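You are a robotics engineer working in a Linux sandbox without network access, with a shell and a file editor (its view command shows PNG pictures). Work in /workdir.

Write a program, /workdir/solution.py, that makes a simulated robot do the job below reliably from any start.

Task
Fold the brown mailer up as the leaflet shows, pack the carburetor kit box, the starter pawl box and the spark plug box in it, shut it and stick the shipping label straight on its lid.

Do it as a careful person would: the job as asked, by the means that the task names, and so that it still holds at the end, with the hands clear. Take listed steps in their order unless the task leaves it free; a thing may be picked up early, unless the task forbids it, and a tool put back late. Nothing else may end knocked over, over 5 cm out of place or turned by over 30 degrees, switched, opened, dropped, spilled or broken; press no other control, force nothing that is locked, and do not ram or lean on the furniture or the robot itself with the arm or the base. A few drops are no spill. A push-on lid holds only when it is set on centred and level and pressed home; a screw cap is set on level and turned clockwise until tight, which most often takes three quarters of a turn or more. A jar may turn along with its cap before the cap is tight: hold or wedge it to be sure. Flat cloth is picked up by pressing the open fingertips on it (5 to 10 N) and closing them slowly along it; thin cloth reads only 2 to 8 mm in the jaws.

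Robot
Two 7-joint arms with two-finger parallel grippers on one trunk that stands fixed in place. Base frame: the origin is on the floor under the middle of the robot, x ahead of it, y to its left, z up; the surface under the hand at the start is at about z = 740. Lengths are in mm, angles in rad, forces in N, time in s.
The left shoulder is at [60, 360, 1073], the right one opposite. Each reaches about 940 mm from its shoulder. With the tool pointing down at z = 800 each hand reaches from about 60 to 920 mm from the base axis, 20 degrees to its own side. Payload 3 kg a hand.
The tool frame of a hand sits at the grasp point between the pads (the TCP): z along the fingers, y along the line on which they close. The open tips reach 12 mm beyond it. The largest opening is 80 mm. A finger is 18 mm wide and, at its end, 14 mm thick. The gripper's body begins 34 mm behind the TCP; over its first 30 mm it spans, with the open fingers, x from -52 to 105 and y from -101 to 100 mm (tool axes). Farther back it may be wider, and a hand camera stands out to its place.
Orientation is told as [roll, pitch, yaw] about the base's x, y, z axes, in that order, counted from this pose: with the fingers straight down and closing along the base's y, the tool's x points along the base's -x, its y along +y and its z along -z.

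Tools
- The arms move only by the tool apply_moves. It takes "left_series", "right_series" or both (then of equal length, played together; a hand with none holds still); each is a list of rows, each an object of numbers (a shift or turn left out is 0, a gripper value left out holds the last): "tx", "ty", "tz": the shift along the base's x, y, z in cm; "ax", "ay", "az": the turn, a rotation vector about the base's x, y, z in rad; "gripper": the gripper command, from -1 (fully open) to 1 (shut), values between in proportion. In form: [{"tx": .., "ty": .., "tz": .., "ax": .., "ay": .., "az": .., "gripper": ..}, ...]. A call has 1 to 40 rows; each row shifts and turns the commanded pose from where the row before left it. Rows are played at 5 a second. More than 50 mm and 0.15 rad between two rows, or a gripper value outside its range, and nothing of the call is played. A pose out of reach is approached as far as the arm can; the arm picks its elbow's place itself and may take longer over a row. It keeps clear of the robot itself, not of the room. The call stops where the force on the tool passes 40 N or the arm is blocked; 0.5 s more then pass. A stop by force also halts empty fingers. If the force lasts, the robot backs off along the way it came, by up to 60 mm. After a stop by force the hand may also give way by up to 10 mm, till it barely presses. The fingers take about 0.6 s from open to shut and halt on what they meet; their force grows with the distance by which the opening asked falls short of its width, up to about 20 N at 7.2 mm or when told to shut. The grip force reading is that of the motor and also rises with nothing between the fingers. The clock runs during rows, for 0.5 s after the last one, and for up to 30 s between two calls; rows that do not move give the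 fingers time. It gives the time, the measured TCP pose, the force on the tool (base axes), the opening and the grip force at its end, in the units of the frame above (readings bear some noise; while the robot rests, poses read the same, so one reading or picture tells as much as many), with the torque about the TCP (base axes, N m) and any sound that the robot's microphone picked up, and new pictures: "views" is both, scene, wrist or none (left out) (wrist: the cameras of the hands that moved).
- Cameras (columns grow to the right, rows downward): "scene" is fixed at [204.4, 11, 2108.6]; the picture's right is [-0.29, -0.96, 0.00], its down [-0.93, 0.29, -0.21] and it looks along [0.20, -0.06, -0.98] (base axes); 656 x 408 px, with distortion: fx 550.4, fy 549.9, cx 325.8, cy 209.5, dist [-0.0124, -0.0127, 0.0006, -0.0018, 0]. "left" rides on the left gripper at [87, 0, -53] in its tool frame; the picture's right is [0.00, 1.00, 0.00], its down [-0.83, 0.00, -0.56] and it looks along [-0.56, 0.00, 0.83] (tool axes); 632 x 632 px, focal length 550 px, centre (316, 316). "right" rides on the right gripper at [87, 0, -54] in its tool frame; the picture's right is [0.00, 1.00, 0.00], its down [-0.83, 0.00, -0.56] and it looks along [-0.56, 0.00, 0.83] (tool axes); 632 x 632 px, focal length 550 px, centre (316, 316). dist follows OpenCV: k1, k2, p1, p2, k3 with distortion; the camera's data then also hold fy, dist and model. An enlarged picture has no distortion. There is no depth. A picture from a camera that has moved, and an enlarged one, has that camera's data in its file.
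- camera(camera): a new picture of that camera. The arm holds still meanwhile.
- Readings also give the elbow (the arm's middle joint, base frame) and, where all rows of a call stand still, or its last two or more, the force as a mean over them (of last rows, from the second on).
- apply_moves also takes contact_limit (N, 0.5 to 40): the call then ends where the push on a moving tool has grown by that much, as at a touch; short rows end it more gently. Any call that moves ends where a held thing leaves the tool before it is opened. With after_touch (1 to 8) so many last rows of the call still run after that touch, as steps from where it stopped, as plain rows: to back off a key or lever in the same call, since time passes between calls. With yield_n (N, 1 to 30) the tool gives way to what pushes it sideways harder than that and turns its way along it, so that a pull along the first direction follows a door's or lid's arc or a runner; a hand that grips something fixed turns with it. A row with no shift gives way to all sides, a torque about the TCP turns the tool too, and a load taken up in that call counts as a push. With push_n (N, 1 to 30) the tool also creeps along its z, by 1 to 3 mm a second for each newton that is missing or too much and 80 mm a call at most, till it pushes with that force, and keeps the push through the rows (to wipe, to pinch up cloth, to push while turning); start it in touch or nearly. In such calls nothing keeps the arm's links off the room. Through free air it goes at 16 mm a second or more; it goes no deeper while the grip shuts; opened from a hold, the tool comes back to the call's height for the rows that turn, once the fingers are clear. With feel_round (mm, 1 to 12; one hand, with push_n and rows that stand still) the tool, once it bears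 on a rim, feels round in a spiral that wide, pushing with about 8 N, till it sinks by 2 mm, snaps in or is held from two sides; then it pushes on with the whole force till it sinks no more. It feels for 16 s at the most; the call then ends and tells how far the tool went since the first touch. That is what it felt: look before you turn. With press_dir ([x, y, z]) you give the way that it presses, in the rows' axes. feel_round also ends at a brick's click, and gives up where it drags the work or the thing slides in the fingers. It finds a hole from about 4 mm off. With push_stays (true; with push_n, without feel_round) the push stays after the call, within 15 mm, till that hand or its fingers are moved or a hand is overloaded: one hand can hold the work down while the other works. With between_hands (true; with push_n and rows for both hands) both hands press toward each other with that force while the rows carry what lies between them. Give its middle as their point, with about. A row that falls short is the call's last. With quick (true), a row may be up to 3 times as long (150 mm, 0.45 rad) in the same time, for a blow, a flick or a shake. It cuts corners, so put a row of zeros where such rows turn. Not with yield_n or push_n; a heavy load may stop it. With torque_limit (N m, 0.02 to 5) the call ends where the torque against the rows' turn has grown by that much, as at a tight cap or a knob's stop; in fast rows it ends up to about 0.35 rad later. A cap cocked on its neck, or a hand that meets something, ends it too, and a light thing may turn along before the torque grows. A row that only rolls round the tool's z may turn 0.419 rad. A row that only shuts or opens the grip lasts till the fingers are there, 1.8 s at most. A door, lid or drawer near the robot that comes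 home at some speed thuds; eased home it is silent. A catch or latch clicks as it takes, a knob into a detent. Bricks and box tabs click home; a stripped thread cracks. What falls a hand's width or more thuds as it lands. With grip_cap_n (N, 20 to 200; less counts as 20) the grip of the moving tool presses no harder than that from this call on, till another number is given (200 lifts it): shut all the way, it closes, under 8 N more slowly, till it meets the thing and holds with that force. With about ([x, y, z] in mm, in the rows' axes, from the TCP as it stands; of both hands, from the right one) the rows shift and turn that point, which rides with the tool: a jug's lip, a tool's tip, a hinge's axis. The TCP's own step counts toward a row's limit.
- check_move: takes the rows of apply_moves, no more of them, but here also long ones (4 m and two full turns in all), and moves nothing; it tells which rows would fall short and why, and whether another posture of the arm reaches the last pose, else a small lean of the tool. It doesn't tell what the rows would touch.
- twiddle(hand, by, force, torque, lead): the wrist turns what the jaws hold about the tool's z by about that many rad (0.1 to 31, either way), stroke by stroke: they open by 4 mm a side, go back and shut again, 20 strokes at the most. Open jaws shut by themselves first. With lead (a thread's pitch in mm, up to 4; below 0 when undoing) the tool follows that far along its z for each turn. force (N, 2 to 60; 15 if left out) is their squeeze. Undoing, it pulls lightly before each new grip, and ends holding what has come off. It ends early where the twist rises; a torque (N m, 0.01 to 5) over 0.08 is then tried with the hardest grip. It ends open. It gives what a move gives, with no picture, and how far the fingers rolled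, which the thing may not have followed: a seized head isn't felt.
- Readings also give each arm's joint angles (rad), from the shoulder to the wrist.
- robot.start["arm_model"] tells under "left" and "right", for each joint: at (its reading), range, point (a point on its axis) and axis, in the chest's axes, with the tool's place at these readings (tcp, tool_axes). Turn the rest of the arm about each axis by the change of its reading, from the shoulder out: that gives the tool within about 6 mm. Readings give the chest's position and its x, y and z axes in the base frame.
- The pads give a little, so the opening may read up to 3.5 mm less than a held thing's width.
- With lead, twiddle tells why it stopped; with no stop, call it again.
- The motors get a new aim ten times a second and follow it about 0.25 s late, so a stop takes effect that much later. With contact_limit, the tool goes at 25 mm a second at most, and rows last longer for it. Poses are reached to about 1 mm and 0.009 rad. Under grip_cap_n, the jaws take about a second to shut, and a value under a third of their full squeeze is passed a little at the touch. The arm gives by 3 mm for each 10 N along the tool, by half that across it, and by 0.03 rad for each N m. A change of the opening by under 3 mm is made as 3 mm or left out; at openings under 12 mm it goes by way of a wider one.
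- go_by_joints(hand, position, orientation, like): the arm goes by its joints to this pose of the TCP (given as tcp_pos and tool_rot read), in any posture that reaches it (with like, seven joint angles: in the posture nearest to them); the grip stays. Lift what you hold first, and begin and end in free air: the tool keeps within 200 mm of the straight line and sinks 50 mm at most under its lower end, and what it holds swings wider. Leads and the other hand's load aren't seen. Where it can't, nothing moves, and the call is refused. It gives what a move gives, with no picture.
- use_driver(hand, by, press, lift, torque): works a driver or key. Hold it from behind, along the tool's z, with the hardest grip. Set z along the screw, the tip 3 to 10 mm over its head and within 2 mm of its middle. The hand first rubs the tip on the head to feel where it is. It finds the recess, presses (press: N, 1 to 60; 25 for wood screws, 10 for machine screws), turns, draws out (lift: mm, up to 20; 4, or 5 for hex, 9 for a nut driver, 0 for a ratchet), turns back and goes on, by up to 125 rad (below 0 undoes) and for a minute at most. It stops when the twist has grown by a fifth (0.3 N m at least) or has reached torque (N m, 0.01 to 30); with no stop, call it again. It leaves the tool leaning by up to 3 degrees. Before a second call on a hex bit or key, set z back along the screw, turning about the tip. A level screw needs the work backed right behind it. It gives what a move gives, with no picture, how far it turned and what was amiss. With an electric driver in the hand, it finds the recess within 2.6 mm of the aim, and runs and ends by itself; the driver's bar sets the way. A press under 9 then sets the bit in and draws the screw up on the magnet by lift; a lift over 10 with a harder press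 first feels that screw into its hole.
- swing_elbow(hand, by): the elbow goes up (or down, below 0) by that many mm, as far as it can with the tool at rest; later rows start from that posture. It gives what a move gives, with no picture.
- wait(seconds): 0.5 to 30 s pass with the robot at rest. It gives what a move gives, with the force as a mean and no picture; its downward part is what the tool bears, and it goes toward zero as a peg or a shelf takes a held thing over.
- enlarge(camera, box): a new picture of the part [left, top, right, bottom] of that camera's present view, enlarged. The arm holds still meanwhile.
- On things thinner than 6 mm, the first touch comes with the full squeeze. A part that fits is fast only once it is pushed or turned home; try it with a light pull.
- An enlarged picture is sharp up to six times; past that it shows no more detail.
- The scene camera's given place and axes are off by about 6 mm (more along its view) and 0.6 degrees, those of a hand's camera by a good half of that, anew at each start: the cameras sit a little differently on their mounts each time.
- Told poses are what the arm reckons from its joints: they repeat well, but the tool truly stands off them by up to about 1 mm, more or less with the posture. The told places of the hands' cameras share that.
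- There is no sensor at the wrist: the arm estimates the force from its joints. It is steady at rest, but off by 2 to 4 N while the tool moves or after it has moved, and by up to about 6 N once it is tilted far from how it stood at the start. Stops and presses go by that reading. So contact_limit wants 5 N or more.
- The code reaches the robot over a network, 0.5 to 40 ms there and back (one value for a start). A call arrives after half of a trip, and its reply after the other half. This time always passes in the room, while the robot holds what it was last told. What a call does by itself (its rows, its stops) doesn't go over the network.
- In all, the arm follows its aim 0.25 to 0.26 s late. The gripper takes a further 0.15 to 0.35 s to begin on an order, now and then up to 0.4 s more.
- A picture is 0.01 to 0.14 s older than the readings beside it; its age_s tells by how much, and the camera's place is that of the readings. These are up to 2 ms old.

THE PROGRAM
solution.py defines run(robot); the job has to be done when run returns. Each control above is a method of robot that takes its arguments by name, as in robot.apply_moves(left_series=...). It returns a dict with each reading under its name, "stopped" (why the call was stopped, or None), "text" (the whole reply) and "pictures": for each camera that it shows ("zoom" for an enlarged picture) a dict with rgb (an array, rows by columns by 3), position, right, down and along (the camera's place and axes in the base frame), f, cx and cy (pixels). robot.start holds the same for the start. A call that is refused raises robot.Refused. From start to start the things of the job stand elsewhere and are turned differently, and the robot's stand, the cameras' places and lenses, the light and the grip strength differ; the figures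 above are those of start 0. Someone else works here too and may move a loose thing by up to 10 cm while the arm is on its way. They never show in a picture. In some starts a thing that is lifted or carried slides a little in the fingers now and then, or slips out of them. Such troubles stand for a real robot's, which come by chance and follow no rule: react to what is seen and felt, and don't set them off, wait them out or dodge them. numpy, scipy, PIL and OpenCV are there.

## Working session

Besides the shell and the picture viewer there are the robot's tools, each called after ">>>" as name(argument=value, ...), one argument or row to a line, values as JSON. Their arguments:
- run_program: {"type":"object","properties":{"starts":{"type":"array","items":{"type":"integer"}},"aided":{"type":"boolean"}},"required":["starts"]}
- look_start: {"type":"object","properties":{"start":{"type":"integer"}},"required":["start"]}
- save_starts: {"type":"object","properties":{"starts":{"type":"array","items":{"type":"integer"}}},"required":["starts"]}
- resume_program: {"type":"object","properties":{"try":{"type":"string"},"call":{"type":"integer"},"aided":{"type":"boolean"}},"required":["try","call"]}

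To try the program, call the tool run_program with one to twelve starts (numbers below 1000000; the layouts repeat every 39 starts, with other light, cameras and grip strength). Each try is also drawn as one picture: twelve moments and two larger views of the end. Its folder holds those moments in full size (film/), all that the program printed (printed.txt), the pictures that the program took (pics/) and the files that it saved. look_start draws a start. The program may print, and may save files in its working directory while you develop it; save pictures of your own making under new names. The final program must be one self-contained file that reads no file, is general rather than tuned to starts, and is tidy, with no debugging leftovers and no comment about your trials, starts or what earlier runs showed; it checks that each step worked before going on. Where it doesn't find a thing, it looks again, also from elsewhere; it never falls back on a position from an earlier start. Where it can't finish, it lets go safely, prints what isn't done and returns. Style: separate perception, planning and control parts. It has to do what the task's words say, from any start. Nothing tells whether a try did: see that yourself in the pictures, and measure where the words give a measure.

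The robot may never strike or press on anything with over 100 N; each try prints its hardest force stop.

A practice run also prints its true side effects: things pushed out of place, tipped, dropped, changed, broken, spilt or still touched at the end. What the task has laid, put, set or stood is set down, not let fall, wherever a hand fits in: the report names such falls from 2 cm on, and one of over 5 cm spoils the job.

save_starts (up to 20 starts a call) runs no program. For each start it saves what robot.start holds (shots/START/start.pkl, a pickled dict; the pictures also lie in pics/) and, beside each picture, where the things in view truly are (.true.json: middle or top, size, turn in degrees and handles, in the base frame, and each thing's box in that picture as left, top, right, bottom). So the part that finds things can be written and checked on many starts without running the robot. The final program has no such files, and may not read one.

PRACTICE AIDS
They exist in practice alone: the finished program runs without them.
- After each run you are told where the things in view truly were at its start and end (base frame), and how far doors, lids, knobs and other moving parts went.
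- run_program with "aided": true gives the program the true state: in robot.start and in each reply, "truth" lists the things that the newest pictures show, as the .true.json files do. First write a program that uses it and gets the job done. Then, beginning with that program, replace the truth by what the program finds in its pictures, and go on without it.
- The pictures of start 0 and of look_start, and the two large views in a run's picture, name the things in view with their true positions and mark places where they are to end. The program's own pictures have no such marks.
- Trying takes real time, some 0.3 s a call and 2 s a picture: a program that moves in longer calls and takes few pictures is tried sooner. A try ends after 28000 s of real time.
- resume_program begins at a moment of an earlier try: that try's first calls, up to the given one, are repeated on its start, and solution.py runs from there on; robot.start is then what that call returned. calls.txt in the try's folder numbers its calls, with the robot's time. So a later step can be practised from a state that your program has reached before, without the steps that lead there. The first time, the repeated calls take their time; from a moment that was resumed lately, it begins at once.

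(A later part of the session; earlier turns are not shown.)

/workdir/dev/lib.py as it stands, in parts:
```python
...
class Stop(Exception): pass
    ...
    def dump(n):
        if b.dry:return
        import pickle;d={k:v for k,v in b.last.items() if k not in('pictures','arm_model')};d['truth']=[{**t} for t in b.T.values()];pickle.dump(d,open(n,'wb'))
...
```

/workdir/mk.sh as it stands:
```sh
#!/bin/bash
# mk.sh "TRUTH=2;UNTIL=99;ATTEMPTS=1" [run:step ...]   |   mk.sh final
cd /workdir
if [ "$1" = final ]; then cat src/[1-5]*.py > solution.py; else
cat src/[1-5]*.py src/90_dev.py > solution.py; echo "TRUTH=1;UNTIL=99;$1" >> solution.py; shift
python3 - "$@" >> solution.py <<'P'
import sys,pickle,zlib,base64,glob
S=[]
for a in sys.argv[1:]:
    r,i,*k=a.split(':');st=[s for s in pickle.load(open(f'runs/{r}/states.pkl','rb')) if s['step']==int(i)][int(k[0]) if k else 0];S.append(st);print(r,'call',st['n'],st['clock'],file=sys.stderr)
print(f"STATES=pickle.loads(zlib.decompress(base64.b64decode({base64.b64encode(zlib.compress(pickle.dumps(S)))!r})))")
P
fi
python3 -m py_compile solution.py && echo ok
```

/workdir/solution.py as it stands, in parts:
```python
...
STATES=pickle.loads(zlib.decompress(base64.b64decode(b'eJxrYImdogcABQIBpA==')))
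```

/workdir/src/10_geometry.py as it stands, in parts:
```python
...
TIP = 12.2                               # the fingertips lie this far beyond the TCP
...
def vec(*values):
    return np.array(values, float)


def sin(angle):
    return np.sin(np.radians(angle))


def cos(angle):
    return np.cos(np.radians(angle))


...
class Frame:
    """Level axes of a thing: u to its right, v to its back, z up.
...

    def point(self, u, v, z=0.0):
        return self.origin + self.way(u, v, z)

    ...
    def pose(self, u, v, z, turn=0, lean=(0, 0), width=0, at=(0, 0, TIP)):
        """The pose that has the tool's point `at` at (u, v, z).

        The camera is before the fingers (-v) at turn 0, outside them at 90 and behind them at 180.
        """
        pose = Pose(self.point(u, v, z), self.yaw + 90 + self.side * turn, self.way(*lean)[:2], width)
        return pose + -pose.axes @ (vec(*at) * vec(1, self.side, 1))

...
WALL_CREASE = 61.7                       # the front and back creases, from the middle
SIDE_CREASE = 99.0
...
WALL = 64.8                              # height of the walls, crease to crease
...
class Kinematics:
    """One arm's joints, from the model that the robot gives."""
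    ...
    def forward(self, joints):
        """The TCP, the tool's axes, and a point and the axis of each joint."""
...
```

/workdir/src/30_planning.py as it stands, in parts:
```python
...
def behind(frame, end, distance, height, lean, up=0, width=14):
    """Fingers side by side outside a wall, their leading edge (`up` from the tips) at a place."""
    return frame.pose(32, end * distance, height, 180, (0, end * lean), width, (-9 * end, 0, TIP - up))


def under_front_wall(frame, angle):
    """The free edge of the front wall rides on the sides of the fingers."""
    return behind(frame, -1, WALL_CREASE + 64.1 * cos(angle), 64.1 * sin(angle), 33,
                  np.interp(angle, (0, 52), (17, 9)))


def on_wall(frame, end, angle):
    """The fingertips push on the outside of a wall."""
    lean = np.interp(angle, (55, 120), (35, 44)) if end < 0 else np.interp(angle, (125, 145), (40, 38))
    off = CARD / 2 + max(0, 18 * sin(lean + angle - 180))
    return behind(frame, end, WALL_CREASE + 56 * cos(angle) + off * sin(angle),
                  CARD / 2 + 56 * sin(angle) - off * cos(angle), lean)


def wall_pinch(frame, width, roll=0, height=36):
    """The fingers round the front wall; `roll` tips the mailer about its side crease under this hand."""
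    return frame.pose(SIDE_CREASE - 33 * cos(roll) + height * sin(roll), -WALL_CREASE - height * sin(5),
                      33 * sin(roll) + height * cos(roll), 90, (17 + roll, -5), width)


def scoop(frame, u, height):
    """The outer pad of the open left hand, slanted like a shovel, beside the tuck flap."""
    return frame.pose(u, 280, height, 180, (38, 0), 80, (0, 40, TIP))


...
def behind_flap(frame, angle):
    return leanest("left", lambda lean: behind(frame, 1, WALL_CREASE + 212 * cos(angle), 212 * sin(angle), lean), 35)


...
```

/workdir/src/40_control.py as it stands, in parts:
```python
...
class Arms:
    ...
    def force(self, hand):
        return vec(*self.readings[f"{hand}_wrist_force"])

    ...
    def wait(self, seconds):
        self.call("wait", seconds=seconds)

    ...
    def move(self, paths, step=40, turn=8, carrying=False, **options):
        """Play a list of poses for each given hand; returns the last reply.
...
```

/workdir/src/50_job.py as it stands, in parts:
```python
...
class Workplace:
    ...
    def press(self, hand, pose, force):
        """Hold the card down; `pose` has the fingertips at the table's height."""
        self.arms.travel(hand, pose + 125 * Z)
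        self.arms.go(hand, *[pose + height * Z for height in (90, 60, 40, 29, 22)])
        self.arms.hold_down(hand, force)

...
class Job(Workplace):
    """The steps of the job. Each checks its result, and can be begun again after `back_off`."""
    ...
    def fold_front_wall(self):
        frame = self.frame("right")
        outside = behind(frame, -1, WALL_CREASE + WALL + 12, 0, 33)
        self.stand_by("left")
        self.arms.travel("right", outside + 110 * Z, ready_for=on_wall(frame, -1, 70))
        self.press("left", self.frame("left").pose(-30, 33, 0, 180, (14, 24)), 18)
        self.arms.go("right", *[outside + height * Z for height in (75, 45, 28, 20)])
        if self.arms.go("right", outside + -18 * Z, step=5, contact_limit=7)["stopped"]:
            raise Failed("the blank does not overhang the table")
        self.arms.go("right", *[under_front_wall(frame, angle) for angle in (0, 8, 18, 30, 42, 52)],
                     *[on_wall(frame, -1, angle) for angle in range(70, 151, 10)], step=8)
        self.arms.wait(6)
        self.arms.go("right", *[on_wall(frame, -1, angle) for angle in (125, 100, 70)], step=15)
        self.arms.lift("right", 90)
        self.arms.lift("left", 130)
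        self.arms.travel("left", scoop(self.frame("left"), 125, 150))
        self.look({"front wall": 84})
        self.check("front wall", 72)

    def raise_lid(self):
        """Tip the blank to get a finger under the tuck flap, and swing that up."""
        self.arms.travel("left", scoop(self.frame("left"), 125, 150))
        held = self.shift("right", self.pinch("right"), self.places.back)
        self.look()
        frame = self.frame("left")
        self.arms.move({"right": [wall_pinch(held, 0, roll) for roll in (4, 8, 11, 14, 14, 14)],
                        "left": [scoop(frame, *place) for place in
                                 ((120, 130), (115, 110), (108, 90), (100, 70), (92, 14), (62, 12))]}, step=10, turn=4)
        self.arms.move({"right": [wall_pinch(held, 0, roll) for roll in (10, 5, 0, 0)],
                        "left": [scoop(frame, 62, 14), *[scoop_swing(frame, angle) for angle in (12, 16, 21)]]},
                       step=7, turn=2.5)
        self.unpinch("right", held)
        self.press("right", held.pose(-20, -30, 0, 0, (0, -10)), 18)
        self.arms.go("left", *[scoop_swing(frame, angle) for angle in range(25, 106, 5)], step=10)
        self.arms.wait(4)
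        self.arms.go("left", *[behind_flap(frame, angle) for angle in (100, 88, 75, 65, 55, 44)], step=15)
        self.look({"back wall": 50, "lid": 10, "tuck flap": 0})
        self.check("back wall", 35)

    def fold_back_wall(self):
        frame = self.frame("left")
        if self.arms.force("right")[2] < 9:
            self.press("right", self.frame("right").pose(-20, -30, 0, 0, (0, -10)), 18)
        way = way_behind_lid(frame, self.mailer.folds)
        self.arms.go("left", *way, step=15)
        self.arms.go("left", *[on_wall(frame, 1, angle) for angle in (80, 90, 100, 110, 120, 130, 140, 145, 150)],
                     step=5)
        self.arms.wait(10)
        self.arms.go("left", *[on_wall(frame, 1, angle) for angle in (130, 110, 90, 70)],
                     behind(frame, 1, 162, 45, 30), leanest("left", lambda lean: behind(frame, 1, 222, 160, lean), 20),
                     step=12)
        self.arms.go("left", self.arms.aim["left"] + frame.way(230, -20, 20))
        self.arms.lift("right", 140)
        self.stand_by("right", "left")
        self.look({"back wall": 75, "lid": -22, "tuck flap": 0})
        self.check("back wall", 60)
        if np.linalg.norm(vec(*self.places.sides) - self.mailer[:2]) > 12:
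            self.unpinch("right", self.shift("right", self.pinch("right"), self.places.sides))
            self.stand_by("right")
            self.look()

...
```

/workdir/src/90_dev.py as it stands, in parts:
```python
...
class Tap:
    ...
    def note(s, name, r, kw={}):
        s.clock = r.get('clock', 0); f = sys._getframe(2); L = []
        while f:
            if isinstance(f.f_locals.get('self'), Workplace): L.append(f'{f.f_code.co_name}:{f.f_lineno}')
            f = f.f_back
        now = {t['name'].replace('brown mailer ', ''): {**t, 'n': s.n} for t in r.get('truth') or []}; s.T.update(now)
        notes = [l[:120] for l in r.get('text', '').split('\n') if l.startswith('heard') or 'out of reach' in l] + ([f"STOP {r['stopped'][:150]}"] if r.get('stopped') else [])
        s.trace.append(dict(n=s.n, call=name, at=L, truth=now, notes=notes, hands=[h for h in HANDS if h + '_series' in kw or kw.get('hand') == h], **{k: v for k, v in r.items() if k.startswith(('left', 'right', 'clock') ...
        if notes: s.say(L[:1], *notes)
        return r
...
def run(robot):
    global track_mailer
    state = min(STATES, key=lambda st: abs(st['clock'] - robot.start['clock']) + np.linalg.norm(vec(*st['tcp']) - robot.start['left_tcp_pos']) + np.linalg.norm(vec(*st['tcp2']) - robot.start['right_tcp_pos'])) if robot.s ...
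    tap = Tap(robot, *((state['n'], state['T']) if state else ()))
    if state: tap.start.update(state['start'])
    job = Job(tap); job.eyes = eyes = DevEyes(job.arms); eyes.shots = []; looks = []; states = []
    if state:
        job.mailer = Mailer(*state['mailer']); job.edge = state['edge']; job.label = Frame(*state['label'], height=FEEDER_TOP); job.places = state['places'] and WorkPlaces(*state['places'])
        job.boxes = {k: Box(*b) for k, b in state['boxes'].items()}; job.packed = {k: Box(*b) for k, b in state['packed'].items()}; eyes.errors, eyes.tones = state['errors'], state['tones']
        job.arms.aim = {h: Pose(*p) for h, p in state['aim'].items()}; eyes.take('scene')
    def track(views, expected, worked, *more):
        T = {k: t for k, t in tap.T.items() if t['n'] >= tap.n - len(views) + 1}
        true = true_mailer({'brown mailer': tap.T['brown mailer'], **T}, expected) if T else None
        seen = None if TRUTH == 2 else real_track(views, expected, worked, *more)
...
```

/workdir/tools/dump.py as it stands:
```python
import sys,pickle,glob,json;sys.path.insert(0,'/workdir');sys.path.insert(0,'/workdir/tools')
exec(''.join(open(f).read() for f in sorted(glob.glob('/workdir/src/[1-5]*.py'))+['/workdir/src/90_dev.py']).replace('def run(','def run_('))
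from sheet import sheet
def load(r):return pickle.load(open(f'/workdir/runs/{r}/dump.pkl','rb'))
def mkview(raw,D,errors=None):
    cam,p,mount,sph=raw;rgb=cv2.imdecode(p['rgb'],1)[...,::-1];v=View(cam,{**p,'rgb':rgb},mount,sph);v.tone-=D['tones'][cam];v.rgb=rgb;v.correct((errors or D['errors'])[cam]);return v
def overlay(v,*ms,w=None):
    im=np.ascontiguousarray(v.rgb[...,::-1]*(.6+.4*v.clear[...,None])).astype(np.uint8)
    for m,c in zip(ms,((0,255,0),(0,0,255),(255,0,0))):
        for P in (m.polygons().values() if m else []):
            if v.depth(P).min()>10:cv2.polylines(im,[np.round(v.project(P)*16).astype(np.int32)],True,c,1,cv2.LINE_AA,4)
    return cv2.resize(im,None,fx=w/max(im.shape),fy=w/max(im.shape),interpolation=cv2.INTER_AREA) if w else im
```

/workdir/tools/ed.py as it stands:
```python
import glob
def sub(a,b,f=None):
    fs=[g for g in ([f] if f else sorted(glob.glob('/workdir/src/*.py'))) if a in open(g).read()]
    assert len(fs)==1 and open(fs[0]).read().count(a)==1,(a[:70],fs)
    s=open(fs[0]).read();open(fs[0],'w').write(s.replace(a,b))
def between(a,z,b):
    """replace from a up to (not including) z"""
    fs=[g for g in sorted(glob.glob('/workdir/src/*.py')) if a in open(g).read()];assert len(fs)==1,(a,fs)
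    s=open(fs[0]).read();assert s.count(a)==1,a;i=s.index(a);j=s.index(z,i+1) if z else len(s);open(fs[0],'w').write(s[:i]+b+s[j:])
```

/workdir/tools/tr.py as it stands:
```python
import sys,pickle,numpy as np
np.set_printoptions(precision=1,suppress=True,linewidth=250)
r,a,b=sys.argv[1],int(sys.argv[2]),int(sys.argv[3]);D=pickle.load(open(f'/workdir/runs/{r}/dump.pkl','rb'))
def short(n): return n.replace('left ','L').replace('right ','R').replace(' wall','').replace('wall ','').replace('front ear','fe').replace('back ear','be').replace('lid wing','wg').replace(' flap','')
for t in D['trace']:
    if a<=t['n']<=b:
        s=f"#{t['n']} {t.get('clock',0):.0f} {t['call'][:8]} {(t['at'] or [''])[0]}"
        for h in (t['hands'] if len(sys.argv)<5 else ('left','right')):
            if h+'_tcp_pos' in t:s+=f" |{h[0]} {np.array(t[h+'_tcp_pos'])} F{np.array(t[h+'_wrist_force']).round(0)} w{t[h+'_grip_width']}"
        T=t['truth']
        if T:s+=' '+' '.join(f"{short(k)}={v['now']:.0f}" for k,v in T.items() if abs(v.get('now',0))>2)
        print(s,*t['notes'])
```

View /workdir/runs/066_start27/film.png

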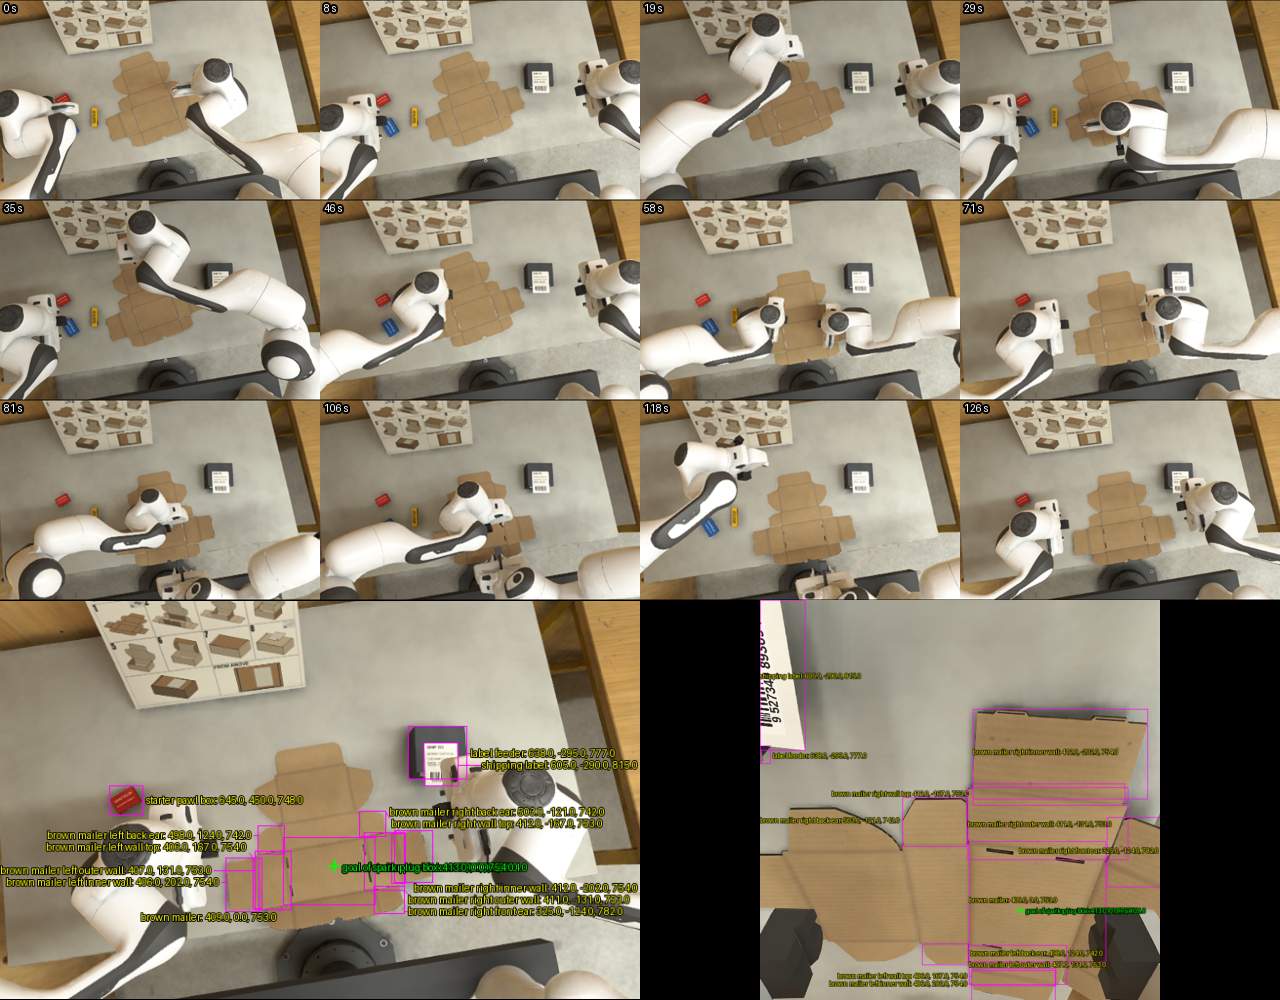

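```bash
cd /workdir && python3 tools/tr.py 066_start19 92 131 b | cut -c1-230; python3 tools/tr.py 066_start14 89 101 | cut -c1-330;  ls runs/066_start14 runs/066_start14/film; cat dev/back.py | head -60
```

```text
#92 134 apply_mo press:1418 |l [538.1 -24.9 772.8] F[-0.  0.  2.] w0.0 |r [347.5 -24.6 855.4] F[0. 1. 0.] w14.0 
#93 137 apply_mo press:1419 |l [538.9 -25.2 757.8] F[-3.  1. 16.] w0.0 |r [347.3 -24.5 855.5] F[0. 2. 0.] w14.0 
#94 139 apply_mo press:1419 |l [538.9 -25.2 757.7] F[-4.  2. 18.] w0.0 |r [347.3 -24.5 855.5] F[0. 1. 0.] w14.0 
#95 140 apply_mo fold_front_wall:1604 |l [538.9 -25.3 757.7] F[-4.  2. 18.] w0.0 |r [347.2 -24.3 765.5] F[-1.  1.  3.] w14.0 
#96 142 apply_mo fold_front_wall:1605 |l [539.  -25.3 757.7] F[-3.  1. 17.] w0.0 |r [347.5 -24.5 727.3] F[-0.  2.  2.] w14.0 
#97 149 apply_mo fold_front_wall:1607 |l [540.8 -25.6 757.5] F[ 2.  1. 18.] w0.0 |r [466.  -27.9 780.8] F[-7. -3. 14.] w14.0 front=140 Rfe=-8 Lfe=-8
#98 155 wait fold_front_wall:1609 |l [540.8 -25.6 757.5] F[ 2.  0. 18.] w0.0 |r [466.9 -27.9 780.1] F[-6. -2. 12.] w14.0 front=141 Rfe=-13 Lfe=-13
#99 157 apply_mo fold_front_wall:1610 |l [540.8 -25.6 757.4] F[ 1.  1. 18.] w0.0 |r [403.4 -25.4 798.3] F[2. 0. 1.] w14.0 front=82
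#100 158 apply_mo fold_front_wall:1611 |l [540.8 -25.6 757.4] F[ 2.  1. 18.] w0.0 |r [403.  -25.6 887.3] F[0. 1. 0.] w14.0 front=82
#101 161 apply_mo fold_front_wall:1612 |l [537.5 -24.9 879.2] F[-1. -0.  0.] w0.0 |r [403.3 -25.6 887. ] F[-1.  2.  0.] w14.0 front=82
#102 162 apply_mo fold_front_wall:1613 |l [537.2 -25.1 879.2] F[-1. -1. -0.] w80.0 |r [403.3 -25.6 886.9] F[-0.  2.  0.] w14.0 front=82
#103 164 go_by_jo fold_front_wall:1613 |l [729.4  67.5 914.2] F[-0. -1.  1.] w80.0 |r [403.4 -25.3 886.9] F[-1.  1.  1.] w14.0 front=82
#104 165 go_by_jo fold_front_wall:1613 |l [784.3  93.7 924.5] F[-1. -1.  1.] w80.0 |r [403.3 -25.6 886.9] F[-1.  0.  1.] w14.0 front=82
#105 0 enlarge look:1380 front=82
#106 0 camera look:1380 front=82
#107 0 camera look:1380 front=82
#108 166 go_by_jo raise_lid:1619 |l [788.5  92.  924.1] F[-0. -0.  0.] w80.0 |r [403.2 -25.5 886.9] F[-1.  0.  1.] w14.0 front=82
#109 167 apply_mo pinch:1424 |l [788.3  91.9 924.2] F[ 0. -0.  0.] w80.0 |r [403.3 -25.5 886.9] F[-1.  0.  1.] w40.0 front=82
#110 168 go_by_jo pinch:1424 |l [788.4  91.7 924.1] F[ 0. -0.  0.] w80.0 |r [423.4 -56.6 874.6] F[-2.  1.  0.] w40.0 front=82
#111 169 go_by_jo pinch:1424 |l [788.5  91.9 924.2] F[-0. -1.  0.] w80.0 |r [428.1 -63.9 871.8] F[-1.  2.  1.] w40.0 front=82
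#112 171 apply_mo pinch:1425 |l [788.2  91.6 924.3] F[-0. -1.  0.] w80.0 |r [435.3 -64.4 787.5] F[0. 1. 2.] w36.0 front=82
#113 175 apply_mo pinch:1426 |l [788.2  91.6 924.2] F[-0. -1.  0.] w80.0 |r [435.4 -64.5 787.8] F[0. 1. 2.] w2.8 front=85
#114 176 apply_mo shift:1439 |l [788.2  91.5 924.2] F[-0. -1.  0.] w80.0 |r [405.3 -69.  788. ] F[2. 1. 0.] w2.8 front=85
#115 0 enlarge look:1380 front=85
#116 0 camera look:1380 front=85
#117 0 camera look:1380 front=85
#118 181 apply_mo raise_lid:1623 |l [752.8  33.5 785.8] F[-0.  1. -1.] w80.0 |r [405.2 -82.1 794.4] F[-1.  1.  4.] w2.8 front=85 Router=2 Rtop=4
#119 184 apply_mo raise_lid:1626 |l [740.8  40.  836.3] F[ 1. -1. -1.] w80.0 |r [405.6 -69.3 788.9] F[-1. -0.  4.] w2.8 front=95 back=2
#120 187 apply_mo unpinch:1432 |l [741.3  39.9 835.7] F[ 0. -1. -1.] w80.0 |r [396.9 -69.4 881.5] F[0. 1. 0.] w29.8 front=82 back=2
#121 188 apply_mo press:1417 |l [741.2  39.9 835.8] F[ 0. -1. -1.] w80.0 |r [396.7 -69.4 881.4] F[ 0.  1. -0.] w0.0 front=82 back=2
#122 191 go_by_jo press:1417 |l [741.2  39.9 835.9] F[ 1. -1. -1.] w80.0 |r [438.9  20.2 876.9] F[1. 1. 1.] w0.0 front=82
#123 192 apply_mo press:1418 |l [741.2  39.8 835.9] F[ 1. -1. -0.] w80.0 |r [439.   19.8 773.5] F[-1. -1.  1.] w0.0 front=82
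#124 195 apply_mo press:1419 |l [740.9  39.7 836.1] F[ 1. -1. -0.] w80.0 |r [439.4  20.1 756.1] F[-2. -5. 19.] w0.0 front=82
#125 197 apply_mo press:1419 |l [741.   39.8 836. ] F[ 1. -1. -0.] w80.0 |r [439.4  20.1 756.1] F[ 2.  1. 18.] w0.0 front=82
#126 204 apply_mo raise_lid:1631 |l [495.8  23.5 944.7] F[-1. -0.  1.] w80.0 |r [439.3  20.  756.1] F[ 2.  1. 17.] w0.0 front=82
#127 209 wait raise_lid:1632 |l [495.7  23.3 944.8] F[-1. -0.  2.] w80.0 |r [439.3  20.  756.1] F[ 2.  1. 18.] w0.0 front=82
#128 213 apply_mo raise_lid:1633 |l [700.   28.5 895.1] F[-2. -1.  2.] w13.8 |r [439.2  20.  756.1] F[ 1.  1. 18.] w0.0 front=82
#129 0 enlarge look:1380 front=82
#130 0 camera look:1380 front=82
#131 0 camera look:1380 front=82
#89 118 go_by_jo stand_by:1408 |l [478.2 241.2 927.1] F[-1. -2. -0.] w0.0 
#90 119 apply_mo fold_front_wall:1602 |r [ 412.6 -130.3  912.7] F[-0. -0.  1.] w13.9 
#92 122 apply_mo fold_front_wall:1602 |r [202.3 -41.4 855.7] F[0. 0. 1.] w13.9 
#93 124 go_by_jo press:1417 |l [414.9  35.7 889.2] F[-0.  1.  0.] w0.0 
#94 126 go_by_jo press:1417 |l [393.1 -37.3 875.7] F[-3. -0.  1.] w0.0 
#95 127 apply_mo press:1418 |l [393.5 -37.1 772.8] F[ 0. -2.  1.] w0.0 
#96 130 apply_mo press:1419 |l [392.7 -37.2 757.4] F[-5.  2. 18.] w0.0 
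#97 131 apply_mo press:1419 |l [392.6 -37.2 757.4] F[-2. -0. 18.] w0.0 
#98 133 apply_mo fold_front_wall:1604 |r [203.  -41.5 765.2] F[1. 1. 0.] w13.9 
#99 135 apply_mo fold_front_wall:1605 |r [202.3 -41.3 735.2] F[ 2. -1.  1.] w13.9  right hand out of reach, approached as far as the arm can: row 8 (row 8: the arm would meet the robot's body; short by 5
#100 136 apply_mo fold_front_wall:1607 |r [203.7 -41.3 735.7] F[ 2. -2.  1.] w13.9  right hand out of reach, approached as far as the arm can: row 1 (row 1: the arm would meet the robot's body; short by 7
#101 137 apply_mo back_off:1448 |l [392.6 -40.1 760.2] F[-3. -8. 20.] w22.6 
runs/066_start14:
calls.txt
dump.pkl
film
film.png
log.txt
pics
printed.txt
solution.py
states.pkl

runs/066_start14/film:
00_0s.png
01_13s.png
02_20s.png
03_30s.png
04_43s.png
05_55s.png
06_69s.png
07_83s.png
08_101s.png
09_122s.png
10_137s.png
11_156s.png
def back(b):
    F=here(b);L=F.of('left');P=['back wall','lid','tuck flap']
    b.go('left',[L(230,-80,170,180),L(260,100,170,180),L(130,290,120,180)]);b.go('right',[F(60,20,170,120,(5,10)),F(30,-10,170,0,(0,-5))])
    hold(b,'right',18,-20,-30,0,(0,-10));h='left';F=here(b).of(h)
    E=Edge(F,(30,304),(0,1),180);R=242.3;get_under(b,h,E,R,P)
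    lam=lambda th:np.interp(th,(5,20,55),(0,22,35))
    for ths in((7,10,15),(20,25,30,35),(40,50,55,60,65,75),(85,95,105)):
        b.go(h,[swing(h,E,R,th,np.interp(th,(10,55,60,70),(11,6,7,30)),lam(th),np.interp(th,(7,20),(.5,-.5))) for th in ths],step=8,views='both');rep(b,f'{ths} {E.where(b.pose(h))} {tip(b)}',h)
    b.wait(5)
    b.go(h,[swing(h,E,R,th,28,lam(th),-3) for th in(90,75,65,55,45)],step=15,views='scene');rep(b,'free')
    G=Edge(F,(30,61.7),(0,1),180);a,c=b.T['back wall']['now'],b.T['lid']['now']
    if b.dry:a,c=50,10
    k=64.8*A(cos(a),sin(a));e=A(cos(a+c),sin(a+c));n=A(e[1],-e[0]);top=k+177*e;p0=k+e*(30-k[1]+55*e[0])/e[1]+55*n
    b.go(h,[leanest(h,lambda l:G(*q,l),35) for q in(top-25*e+62*n,top-80*e+60*n,p0)],step=15,views='both');rep(b,f'behind {top} {p0} {b.cmd[h].lean}',h)
    W=lambda th,r=56:on_wall(F,30,th,r,180,np.interp(th,(125,145),(40,38)),1)
    for ths in((80,),(90,100,110),(120,130),(140,),(145,),(150,)):
        b.go(h,[W(th) for th in ths],step=5,views='both');rep(b,f'{ths} {b.force("right")}',h)
    b.wait(12);rep(b,'held',h,'scene')
    b.go(h,[W(th) for th in(130,110,90,70)]+[G(100,45,30),leanest(h,lambda l:G(160,160,l),20)],step=10);rep(b,'free',h,'scene')
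    b.go('right',b.cmd['right']+F.d(0,0,100),step=20);rep(b,'free',h,'scene')
```

```bash
cd /workdir && cat dev/dry2.py; cat tools/sheet.py
```

```text
"""kinematic dry run: python3 dev/dry2.py layouts [from to]"""
import sys,pickle,json,types,collections,numpy as np
sys.path.insert(0,'/workdir')
src=''.join(open(f).read() for f in sorted(__import__('glob').glob('/workdir/src/[1-5]*.py')))
S=types.ModuleType('sol');exec(compile(src,'sol','exec'),S.__dict__);globals().update({k:v for k,v in S.__dict__.items() if k[0]!='_'})
np.set_printoptions(precision=1,suppress=True,linewidth=200)
EDGE=json.load(open('/workdir/tools/edges.json'))
def parts(w):
    P={'body':((-20,-102,-108),(20,102,-34)),'cam':((72,-20,-83),(108,20,-50)),'stalk':((20,-10,-95),(72,10,-70)),'blk':((-52,-17,-84),(-20,17,-46)),'l7':((-42,-42,-260),(42,42,-108)),
       'f+':((-9,w/2,-8),(9,w/2+13.3,12.2)),'f-':((-9,-w/2-13.3,-8),(9,-w/2,12.2)),'u+':((-10,w/2+2,-34),(10,w/2+23,-14)),'u-':((-10,-w/2-23,-34),(10,-w/2-2,-14))}
    return list(P),np.array([v[0] for v in P.values()],float),np.array([v[1] for v in P.values()],float)
def cloud(lo,hi,d=14): return np.stack(np.meshgrid(*[np.linspace(a,b,int((b-a)/d)+2) for a,b in zip(lo,hi)]),-1).reshape(-1,3)
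def boxd(pts,lo,hi):
    q=np.maximum(lo[:,None]-pts,pts-hi[:,None]);return np.linalg.norm(np.maximum(q,0),axis=2)+np.minimum(q.max(2),0)
PC={k:(lambda g,p:g[polygon_distance(*g.T,p.outline)<1])(cloud(p.outline.min(0).tolist()+[0],p.outline.max(0).tolist()+[0],12)[::2,:2],p) for k,p in PANELS.items()}
def links(K,q):
    c,C,P,Ax=K.forward(q);a=Ax[5]*K.side
    L=[(P[3],P[3]*.45+P[4]*.55,62),(P[3]*.45+P[4]*.55+a*45,P[4]+a*70,45),(P[4],P[4]+a*60,52),(P[4],c-C[:,2]*215,50),(c-C[:,2]*155,c-C[:,2]*245,48)]
    return np.concatenate([np.c_[np.linspace(a,b,6),[r]*6] for a,b,r in L])
class Fake:
    class Refused(Exception):pass
    def __init__(s,n):
        st=pickle.load(open(f'/workdir/shots/{n}/start.pkl','rb'));st.update(text='',stopped=None);s.start=st;s.s=dict(st);s.t=0;s.n=0
        s.K={h:Kinematics(st['arm_model'][h],h,vec(*st['chest position'])) for h in HANDS};s.q={h:vec(*st[h+'_joint angles']) for h in HANDS}
        s.K['left'].low[1]=s.K['right'].low[1]=-1.73
        s.P={h:(vec(*st[h+'_tcp_pos']),Rotation.from_euler('xyz',st[h+'_tool_rot']).as_matrix()@FINGERS_DOWN) for h in HANDS}
        s.T={}
        for c in('scene','left','right'):s.T.update({t['name']:t for t in json.load(open(f'/workdir/shots/{n}/pics/000_{c}.true.json'))['things']})
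        s.edge=EDGE[str(n)];t=s.T['shipping label'];s.label=Frame(t['centre'],t['yaw'],height=815)
        s.feeder=cloud((-60,-28,-75),(60,92,0),15)@s.label.axes.T+s.label.origin;s.worst={};s.card=None
        s.leaf=np.array([(s.edge+490+z*.3,y,740+z) for y in range(-250,251,25) for z in range(0,266,22)])
    def where(s):
        f=sys._getframe(2);L=[]
        while f:
            if f.f_code.co_filename=='sol' and isinstance(f.f_locals.get('self'),Workplace):L.append(f'{f.f_code.co_name}:{f.f_lineno-L0}')
            f=f.f_back
        return f'{s.step}.'+'<'.join(L[:2])
    def note(s,k,v,lim):
        if v<lim:k=(s.at,k);s.worst[k]=min(s.worst.get(k,1e9),v)
    def check(s,P,q,moving,free):
        J=s.job
        if J.mailer and s.card is not J.mailer:
            s.card=J.mailer;pl=J.mailer.placements();s.pts=np.concatenate([PC[k]@R[:,:2].T+t for k,(R,t) in pl.items()]);s.names=[k for k in pl for _ in PC[k]]
        Kk={h:links(s.K[h],q[h]) for h in HANDS};H={h:parts(s.s[h+'_grip_width']) for h in HANDS}
        a,b=Kk.values();s.note('arms',(np.linalg.norm(a[:,None,:3]-b[:,:3],axis=2)-a[:,3:]-b[:,3]).min(),20)
        for h in HANDS:
            o=OTHER[h];N,lo,hi=H[h];loc=lambda X_:(X_-P[h][0])@P[h][1]
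            d=boxd(loc(Kk[o][:,:3]),lo[:4],hi[:4])-Kk[o][:,3];s.note(h[0]+' hand/arm',d.min(),25)
            if h not in moving:continue
            m=np.minimum(q[h]-s.K[h].low,s.K[h].high-q[h]);s.note(f'{h[0]} j{m.argmin()+1}',m.min()*100,10);s.note(h[0]+' j2neg',q[h][1]*100,0)
            if np.linalg.norm(P[h][0]-P[o][0])<330:
                pts=np.concatenate([cloud(l,u,22) for l,u in zip(*H[o][1:])])@P[o][1].T+P[o][0];d=boxd(loc(pts),lo,hi).min(1);s.note(f'{h[0]} {N[d.argmin()]}/hand',d.min(),15)
            V=np.array([list(itertools.product(*zip(l,u))) for l,u in zip(lo,hi)])@P[h][1].T+P[h][0];z=np.where(V[...,0]>s.edge,V[...,2],999).min(1)[:9 if free else 5];s.note(f'{h[0]} {N[z.argmin()]}/table',z.min()-740,6)
            s.note(h[0]+' arm/table',(Kk[h][:,2]-Kk[h][:,3]).min()-740,20)
            for name,pts,k,lim in(('feeder',s.feeder,9 if 'label' not in s.at else 5,10),('leaflet',s.leaf,9,10)):
                d=boxd(loc(pts),lo[:k],hi[:k]).min(1);s.note(f'{h[0]} {N[d.argmin()]}/{name}',d.min(),lim)
            if s.card and (free or '-c' in sys.argv):
                k=9 if free else 5;d=boxd(loc(s.pts),lo[:k],hi[:k]);i,j=np.unravel_index(d.argmin(),d.shape);s.note(f'{h[0]} {N[i]}/{s.names[j]}',d.min(),10 if free else 3)
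                d=np.linalg.norm(Kk[h][:,None,:3]-s.pts[::3],axis=2)-Kk[h][:,3:];s.note(f'{h[0]} arm/card',d.min(),5)
            for n,B in J.boxes.items():
                if n not in J.packed and np.linalg.norm(P[h][0][:2]-B[:2])<200 and not('pick_box' in s.at or 'pack' in s.at or 'park' in s.at):
                    d=boxd(loc(B.corners),lo,hi).min(1);s.note(f'{h[0]} {N[d.argmin()]}/box',d.min(),10)
    def reply(s):
        for h in HANDS:s.s.update({h+'_tcp_pos':s.P[h][0].tolist(),h+'_tool_rot':Rotation.from_matrix(s.P[h][1]@FINGERS_DOWN).as_euler('xyz').tolist(),h+'_joint angles':s.q[h].tolist()})
        s.n+=1;return dict(s.s)
    def solve(s,h,q):
        p,R=s.P[h];pose=types.SimpleNamespace(p=p,axes=R);q=np.clip(s.K[h].reach(q,pose,3),s.K[h].low,s.K[h].high);e=np.linalg.norm(s.K[h].forward(q)[0]-p);s.note(h[0]+' reach',-e,-2.5);return q
    def apply_moves(s,left_series=None,right_series=None,**kw):
        R={h:r for h,r in(('left',left_series),('right',right_series)) if r};s.at=s.where();n=len(next(iter(R.values())));s.t+=n*.2+.5;assert n<=40
        for i in range(n):
            moved=False
            for h,rows in R.items():
                r=rows[i];d=vec(r['tx'],r['ty'],r['tz'])*10;a=vec(r['ax'],r['ay'],r['az']);assert np.linalg.norm(d)<=50 and np.linalg.norm(a)<=.15,(s.at,d,a)
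                s.P[h]=(s.P[h][0]+d,Rotation.from_rotvec(a).as_matrix()@s.P[h][1]);s.s[h+'_grip_width']=round(40*(1-r['gripper']),1)
                if abs(np.r_[d,a]).max()>1e-6:s.q[h]=s.solve(h,s.q[h]);moved=True
                s.s[h+'_wrist_force']=[0,0,kw.get('push_n',0)]
            if moved and (i%2 or i==n-1):s.check(s.P,s.q,R,False)
        return s.reply()
    def go_by_joints(s,hand,position,orientation,like):
        h=hand;s.at=s.where()+'T';q0=s.q[h];s.P[h]=(vec(*position),Rotation.from_euler('xyz',orientation).as_matrix()@FINGERS_DOWN);s.q[h]=s.solve(h,vec(*like));D=abs(s.q[h]-q0).max();s.t+=.6+D*1.4;s.s[h+'_wrist_force']=[0,0,0]
        for t in np.linspace(0,1,int(D/.12)+2)[1:]:
            q=q0+(s.q[h]-q0)*t;s.check({**s.P,h:s.K[h].forward(q)[:2]},{**s.q,h:q},[h],True)
        return s.reply()
    def wait(s,seconds):s.t+=seconds;return s.reply()
class Blind:
    def __getattr__(s,k):return lambda *a:None
class Dry(Job):
    def __init__(s,r):
        super().__init__(r);s.r=r;r.job=s;s.eyes=Blind();real=s.arms.width
        def width(h):
            f=sys._getframe(1);n=f.f_code.co_name
            return {'pinch':2.9,'pinch_flap':2.9,'roll_side':9.1,'lock_side':9.1,'pick_label':.4}.get(n) or (f.f_locals['box'].size[1] if 'box' in f.f_locals else real(h))
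        s.arms.width=width
    def survey(s):
        T=s.r.T;t=T['brown mailer'];s.mailer=Mailer.flat(*t['centre'][:2],t['yaw']);s.edge=s.r.edge;s.label=s.r.label
        s.boxes={k:Box(*T[k]['centre'][:2],T[k]['yaw'],BOX_SIZES[k]) if k in T else Box(s.edge+300,480,0,BOX_SIZES[k]) for k in BOX_SIZES}
        for h in HANDS:s.arms.unfold(h,rest_pose(h))
    def look(s,worked=None,*a,**k):s.mailer=s.mailer.folded(worked or {})
    def search(s,finder,views,hand):
        L=sys._getframe(1).f_locals;return s.boxes[L['name']] if 'name' in L else s.label
    def pack(s,name):super().pack(name);s.packed[name]=1
L0=src[:src.index('ENDS = {')].count('\n')-6
def one(n):
    r=Fake(n);j=Dry(r);err=''
    for i,(name,f) in enumerate(j.steps()[:TO]):
        r.step=i
        try:f()
        except Failed as e:err=f'{name}: {e}';break
        if i<FROM:r.worst={}
    return n,r.worst,err,r.t,r.n,tuple(j.places or ())
a=[x for x in sys.argv[1:] if x[0]!='-'];FROM,TO=(int(a[1]),int(a[2])) if len(a)>1 else (0,99)
if __name__=='__main__':
    import multiprocessing as mp
    A=collections.defaultdict(list)
    for n,w,err,t,c,pl in mp.Pool(2).imap(one,range(39) if a[0]=='all' else map(int,a[0].split(','))):
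        if err or a[0]!='all':print(n,f'{t:.0f}s {c} calls',np.array(pl).ravel(),err)
        for k,v in w.items():A[k].append((round(v),n))
    G=collections.defaultdict(list)
    for (at,k),v in A.items():v.sort();G[at].append(f'{k} '+','.join(f'{x}@{n}' for x,n in v[:2])+(f'(x{len(v)})' if len(v)>2 else ''))
    for at,v in sorted(G.items(),key=lambda a:int(a[0].split('.')[0])):print(at,'|',' ; '.join(v[:5]))
import sys,cv2,numpy as np
def sheet(files,out,cols,w=None,labels=None):
    ims=[cv2.imread(f) if isinstance(f,str) else f for f in files]
    if w: ims=[cv2.resize(i,(w,int(i.shape[0]*w/i.shape[1])),interpolation=cv2.INTER_AREA) for i in ims]
    H=max(i.shape[0] for i in ims);W=max(i.shape[1] for i in ims)
    rows=(len(ims)+cols-1)//cols
    S=np.zeros((rows*H,cols*W,3),np.uint8)
    for k,i in enumerate(ims):
        i=i.copy()
        if labels: cv2.putText(i,str(labels[k]),(4,18),0,0.6,(0,255,255),2)
        S[k//cols*H:k//cols*H+i.shape[0],k%cols*W:k%cols*W+i.shape[1]]=i
    cv2.imwrite(out,S)
if __name__=='__main__':
    out=sys.argv[1];cols=int(sys.argv[2]);w=int(sys.argv[3]);fs=sys.argv[4:]
    sheet(fs,out,cols,w or None,[f.split('/')[-1][:-4] for f in fs])
```

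```bash
cd /workdir && python3 tools/sheet.py v/a.png 2 0 runs/066_start14/film/10_137s.png runs/066_start14/film/01_13s.png; grep -n "^99\|^100\|^ *99" runs/066_start14/calls.txt | cut -c1-400; cat tools/edges.json; python3 - <<'E'
exec(open('/workdir/tools/dump.py').read())
D=load('066_start14');st=pickle.load(open('/workdir/shots/14/start.pkl','rb'));K=Kinematics(st['arm_model']['right'],'right',vec(*st['chest position']))
for t in D['trace']:
    if t['n'] in(92,98,99):print(t['right_joint angles'],t['right_elbow']);print(K.forward(vec(*t['right_joint angles']))[2])
E
```

```text
99:99 137.3 s apply_moves
100:100 138.8 s apply_moves
{"0": 293.0, "1": 344.0, "2": 297.5, "3": 402.5, "4": 401, "5": 338.0, "6": 348.5, "7": 403, "8": 402.5, "9": 351.5, "10": 342.5, "11": 392.0, "12": 302.0, "13": 411.5, "14": 257.0, "15": 403, "16": 287.0, "17": 302.0, "18": 350.0, "19": 383.0, "20": 294.5, "21": 318.5, "22": 352, "23": 293.0, "24": 339.5, "25": 399.5, "26": 402.5, "27": 300.5, "28": 249, "29": 336.5, "30": 303.5, "31": 263.0, "32": 302.0, "33": 305, "34": 413.0, "35": 450, "36": 359.0, "37": 399.5, "38": 350.0}[-0.791, 0.148, 2.037, 2.831, -1.379, 0.693, -0.656] [119.2, -314.9, 1390.9]
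[[  60.1 -360.1 1073.3]
 [  60.1 -360.1 1073.3]
 [  92.9 -393.2 1385.9]
 [ 119.5 -315.2 1391.3]
 [ 147.4  -94.5 1067.6]
 [ 147.4  -94.5 1067.6]
 [ 148.   -41.1  939.8]]
[-0.873, -0.531, 2.175, 2.697, -1.459, 0.14, -0.291] [-17.1, -162.8, 1322.1]
[[  60.1 -360.1 1073.3]
 [  60.1 -360.1 1073.3]
 [ -42.7 -237.4 1345.8]
 [ -16.6 -162.8 1322. ]
 [ 160.3  -66.9  984.7]
 [ 160.3  -66.9  984.7]
 [ 148.4  -41.6  849. ]]
[-0.901, -0.695, 2.232, 2.611, -1.592, 0.045, -0.07] [-39.1, -129.9, 1282.9]
[[  60.1 -360.1 1073.3]
 [  60.1 -360.1 1073.3]
 [ -65.5 -201.4 1316. ]
 [ -38.6 -130.5 1283.5]
 [ 163.   -47.5  956.8]
 [ 163.   -47.5  956.8]
 [ 148.   -41.2  819.2]]
```

View /workdir/v/a.png

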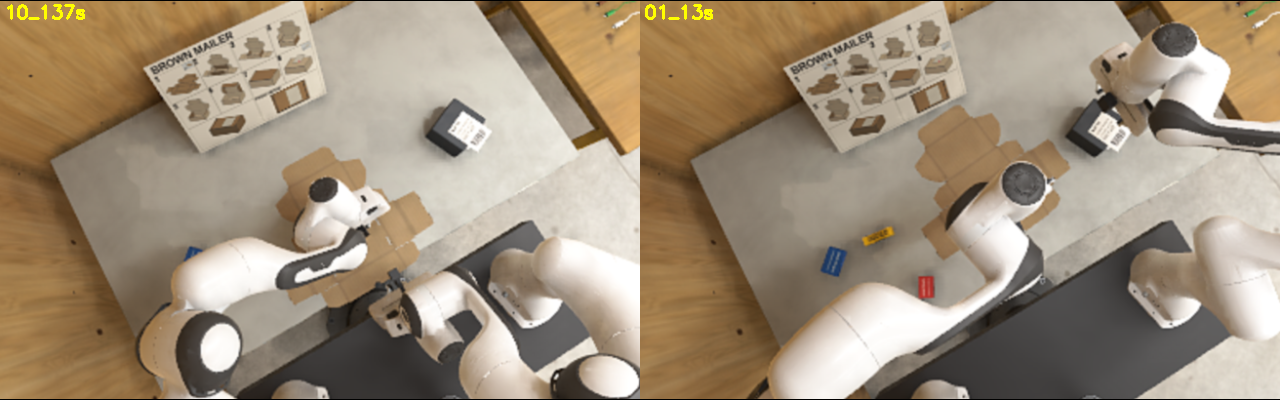

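```bash
cd /workdir && cat > /tmp/e1.py <<'E'
exec(open('/workdir/tools/ed.py').read())
sub('''    def point(self, u, v, z=0.0):
        return self.origin''','''    def moved(self, u, v=0.0):
        return Frame(self.point(u, v), self.yaw, self.side, self.origin[2])

    def point(self, u, v, z=0.0):
        return self.origin''')
sub('''    return frame.pose(32, end * distance, height, 180''','''    return frame.pose(0, end * distance, height, 180''')
between('def under_front_wall','def on_wall','''def under_front_wall(frame, angle):
    """The free edge of the front wall rides on the sides of the fingers."""
    return behind(frame, -1, WALL_CREASE + 64.1 * cos(angle), 64.1 * sin(angle), np.interp(angle, (0, 18), (28, 33)),
                  np.interp(angle, (0, 52), (13, 9)))


''')
between('def wall_pinch','def scoop(','''def wall_pinch(frame, width, roll=0, pitch=0, height=36):
    """The fingers round the front wall.

    `roll` tips the mailer about its side crease under this hand, and `pitch` about its front crease.
    """
    up = 33 * sin(roll) + height * cos(roll)
    return frame.pose(SIDE_CREASE - 33 * cos(roll) + height * sin(roll), -WALL_CREASE - height * sin(5 + pitch),
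                      up * cos(5 + pitch), 90, (17 + roll, -5 - pitch), width)


''')
sub("return frame.pose(u, 280, height, 180, (38, 0), 80, (0, 40, TIP))","return frame.pose(u, 274, height, 180, (38, 0), 80, (0, 40, TIP))")
sub('''        frame = self.frame("right")
        outside = behind(frame, -1, WALL_CREASE + WALL + 12, 0, 33)''','''        aside = np.clip(self.mailer.y - np.interp(self.mailer.x, (360, 440), (25, -80)), -40, 32)
        frame = self.frame("right").moved(aside)
        outside = behind(frame, -1, WALL_CREASE + WALL + 12, 0, 28)''')
sub('''self.press("left", self.frame("left").pose(-30, 33, 0, 180, (14, 24)), 18)''','''self.press("left", self.frame("left").pose(-aside, 12, 0, 180, (14, 30)), 24)''')
sub("outside + -18 * Z","outside + -12 * Z")
sub('''        self.arms.move({"right": [wall_pinch(held, 0, roll) for roll in (4, 8, 11, 14, 14, 14)],''','''        self.arms.move({"right": [wall_pinch(held, 0, pitch=pitch) for pitch in (8, 15, 21, 24, 24, 24)],''')
sub('''[wall_pinch(held, 0, roll) for roll in (10, 5, 0, 0)],
                        "left": [scoop(frame, 62, 14)''','''[wall_pinch(held, 0, pitch=pitch) for pitch in (16, 6, 0, 0)],
                        "left": [scoop(frame, 62, 14)''')
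sub('''        self.press("right", held.pose(-20, -30, 0, 0, (0, -10)), 18)''','''        self.hold_base()''')
sub('''            self.press("right", self.frame("right").pose(-20, -30, 0, 0, (0, -10)), 18)''','''            self.hold_base()''')
sub('''    def raise_lid(self):''','''    def hold_base(self):
        self.press("right", self.frame("right").pose(-20, -28, 0, 0, (0, -10)), 25)

    def raise_lid(self):''')
sub("[behind_flap(frame, angle) for","[behind_flap(frame.moved(32), angle) for")
sub('''        frame = self.frame("left")
        if self.arms.force("right")[2] < 9:
            self.hold_base()''','''        frame = self.frame("left").moved(32)
        if self.arms.force("right")[2] < 9:
            self.hold_base()''')
E
python3 /tmp/e1.py && OMP_NUM_THREADS=1 python3 dev/dry2.py all 2 5
```

```text
2.fold_front_wall:261 | r cam/hand 14@0,14@1(x39)
3.press:71<hold_base:272 | r j7 3@28,6@14(x3)
3.raise_lid:288 | l hand/arm 18@28,21@14(x3)
3.raise_lid:290 | l hand/arm 17@28,19@14(x4)
3.unpinch:85<raise_lid:286 | r j4 9@28
4.fold_back_wall:300 | l blk/hand 8@0,8@1(x39)
```

```bash
cd /workdir && sed -i 's/pose(-20, -28, 0, 0, (0, -10)), 25)/pose(-20, -30, 0, 0, (0, -10)), 25)/' src/50_job.py && ./mk.sh "TRUTH=2;ATTEMPTS=1" 066_start2:2 066_start14:2 066_start19:3 066_start27:2
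```

```text
ok
066_start2 call 70 0
066_start14 call 88 0
066_start19 call 107 0
066_start27 call 56 0
```

```bash
cd /workdir && cat > /tmp/e1.py <<'E'
exec(open('/workdir/tools/ed.py').read())
between("    state = min(STATES","    job = Job(tap)","""    now = robot.start if 'left_tcp_pos' in robot.start else robot.wait(seconds=0.5)
    state = min(STATES, key=lambda st: np.linalg.norm(vec(*st['tcp']) - now['left_tcp_pos']) + np.linalg.norm(vec(*st['tcp2']) - now['right_tcp_pos']) + abs(st['clock'] - now['clock']) / 10 * (st['clock'] > 0)) if now['clock'] > 1 else None
    tap = Tap(robot, *((state['n'] + (now is not robot.start), state['T']) if state else ()))
    if state: tap.start.update({**now, **state['start']})
""")
sub("s.clock = r.get('clock', 0);","s.clock = r.get('clock', getattr(s, '__dict__').get('clock', 0));")
E
python3 /tmp/e1.py && ./mk.sh "TRUTH=2;ATTEMPTS=1" 066_start2:2 066_start14:2 066_start19:3 066_start27:2
```

```text
ok
066_start2 call 70 0
066_start14 call 88 0
066_start19 call 107 0
066_start27 call 56 0
```

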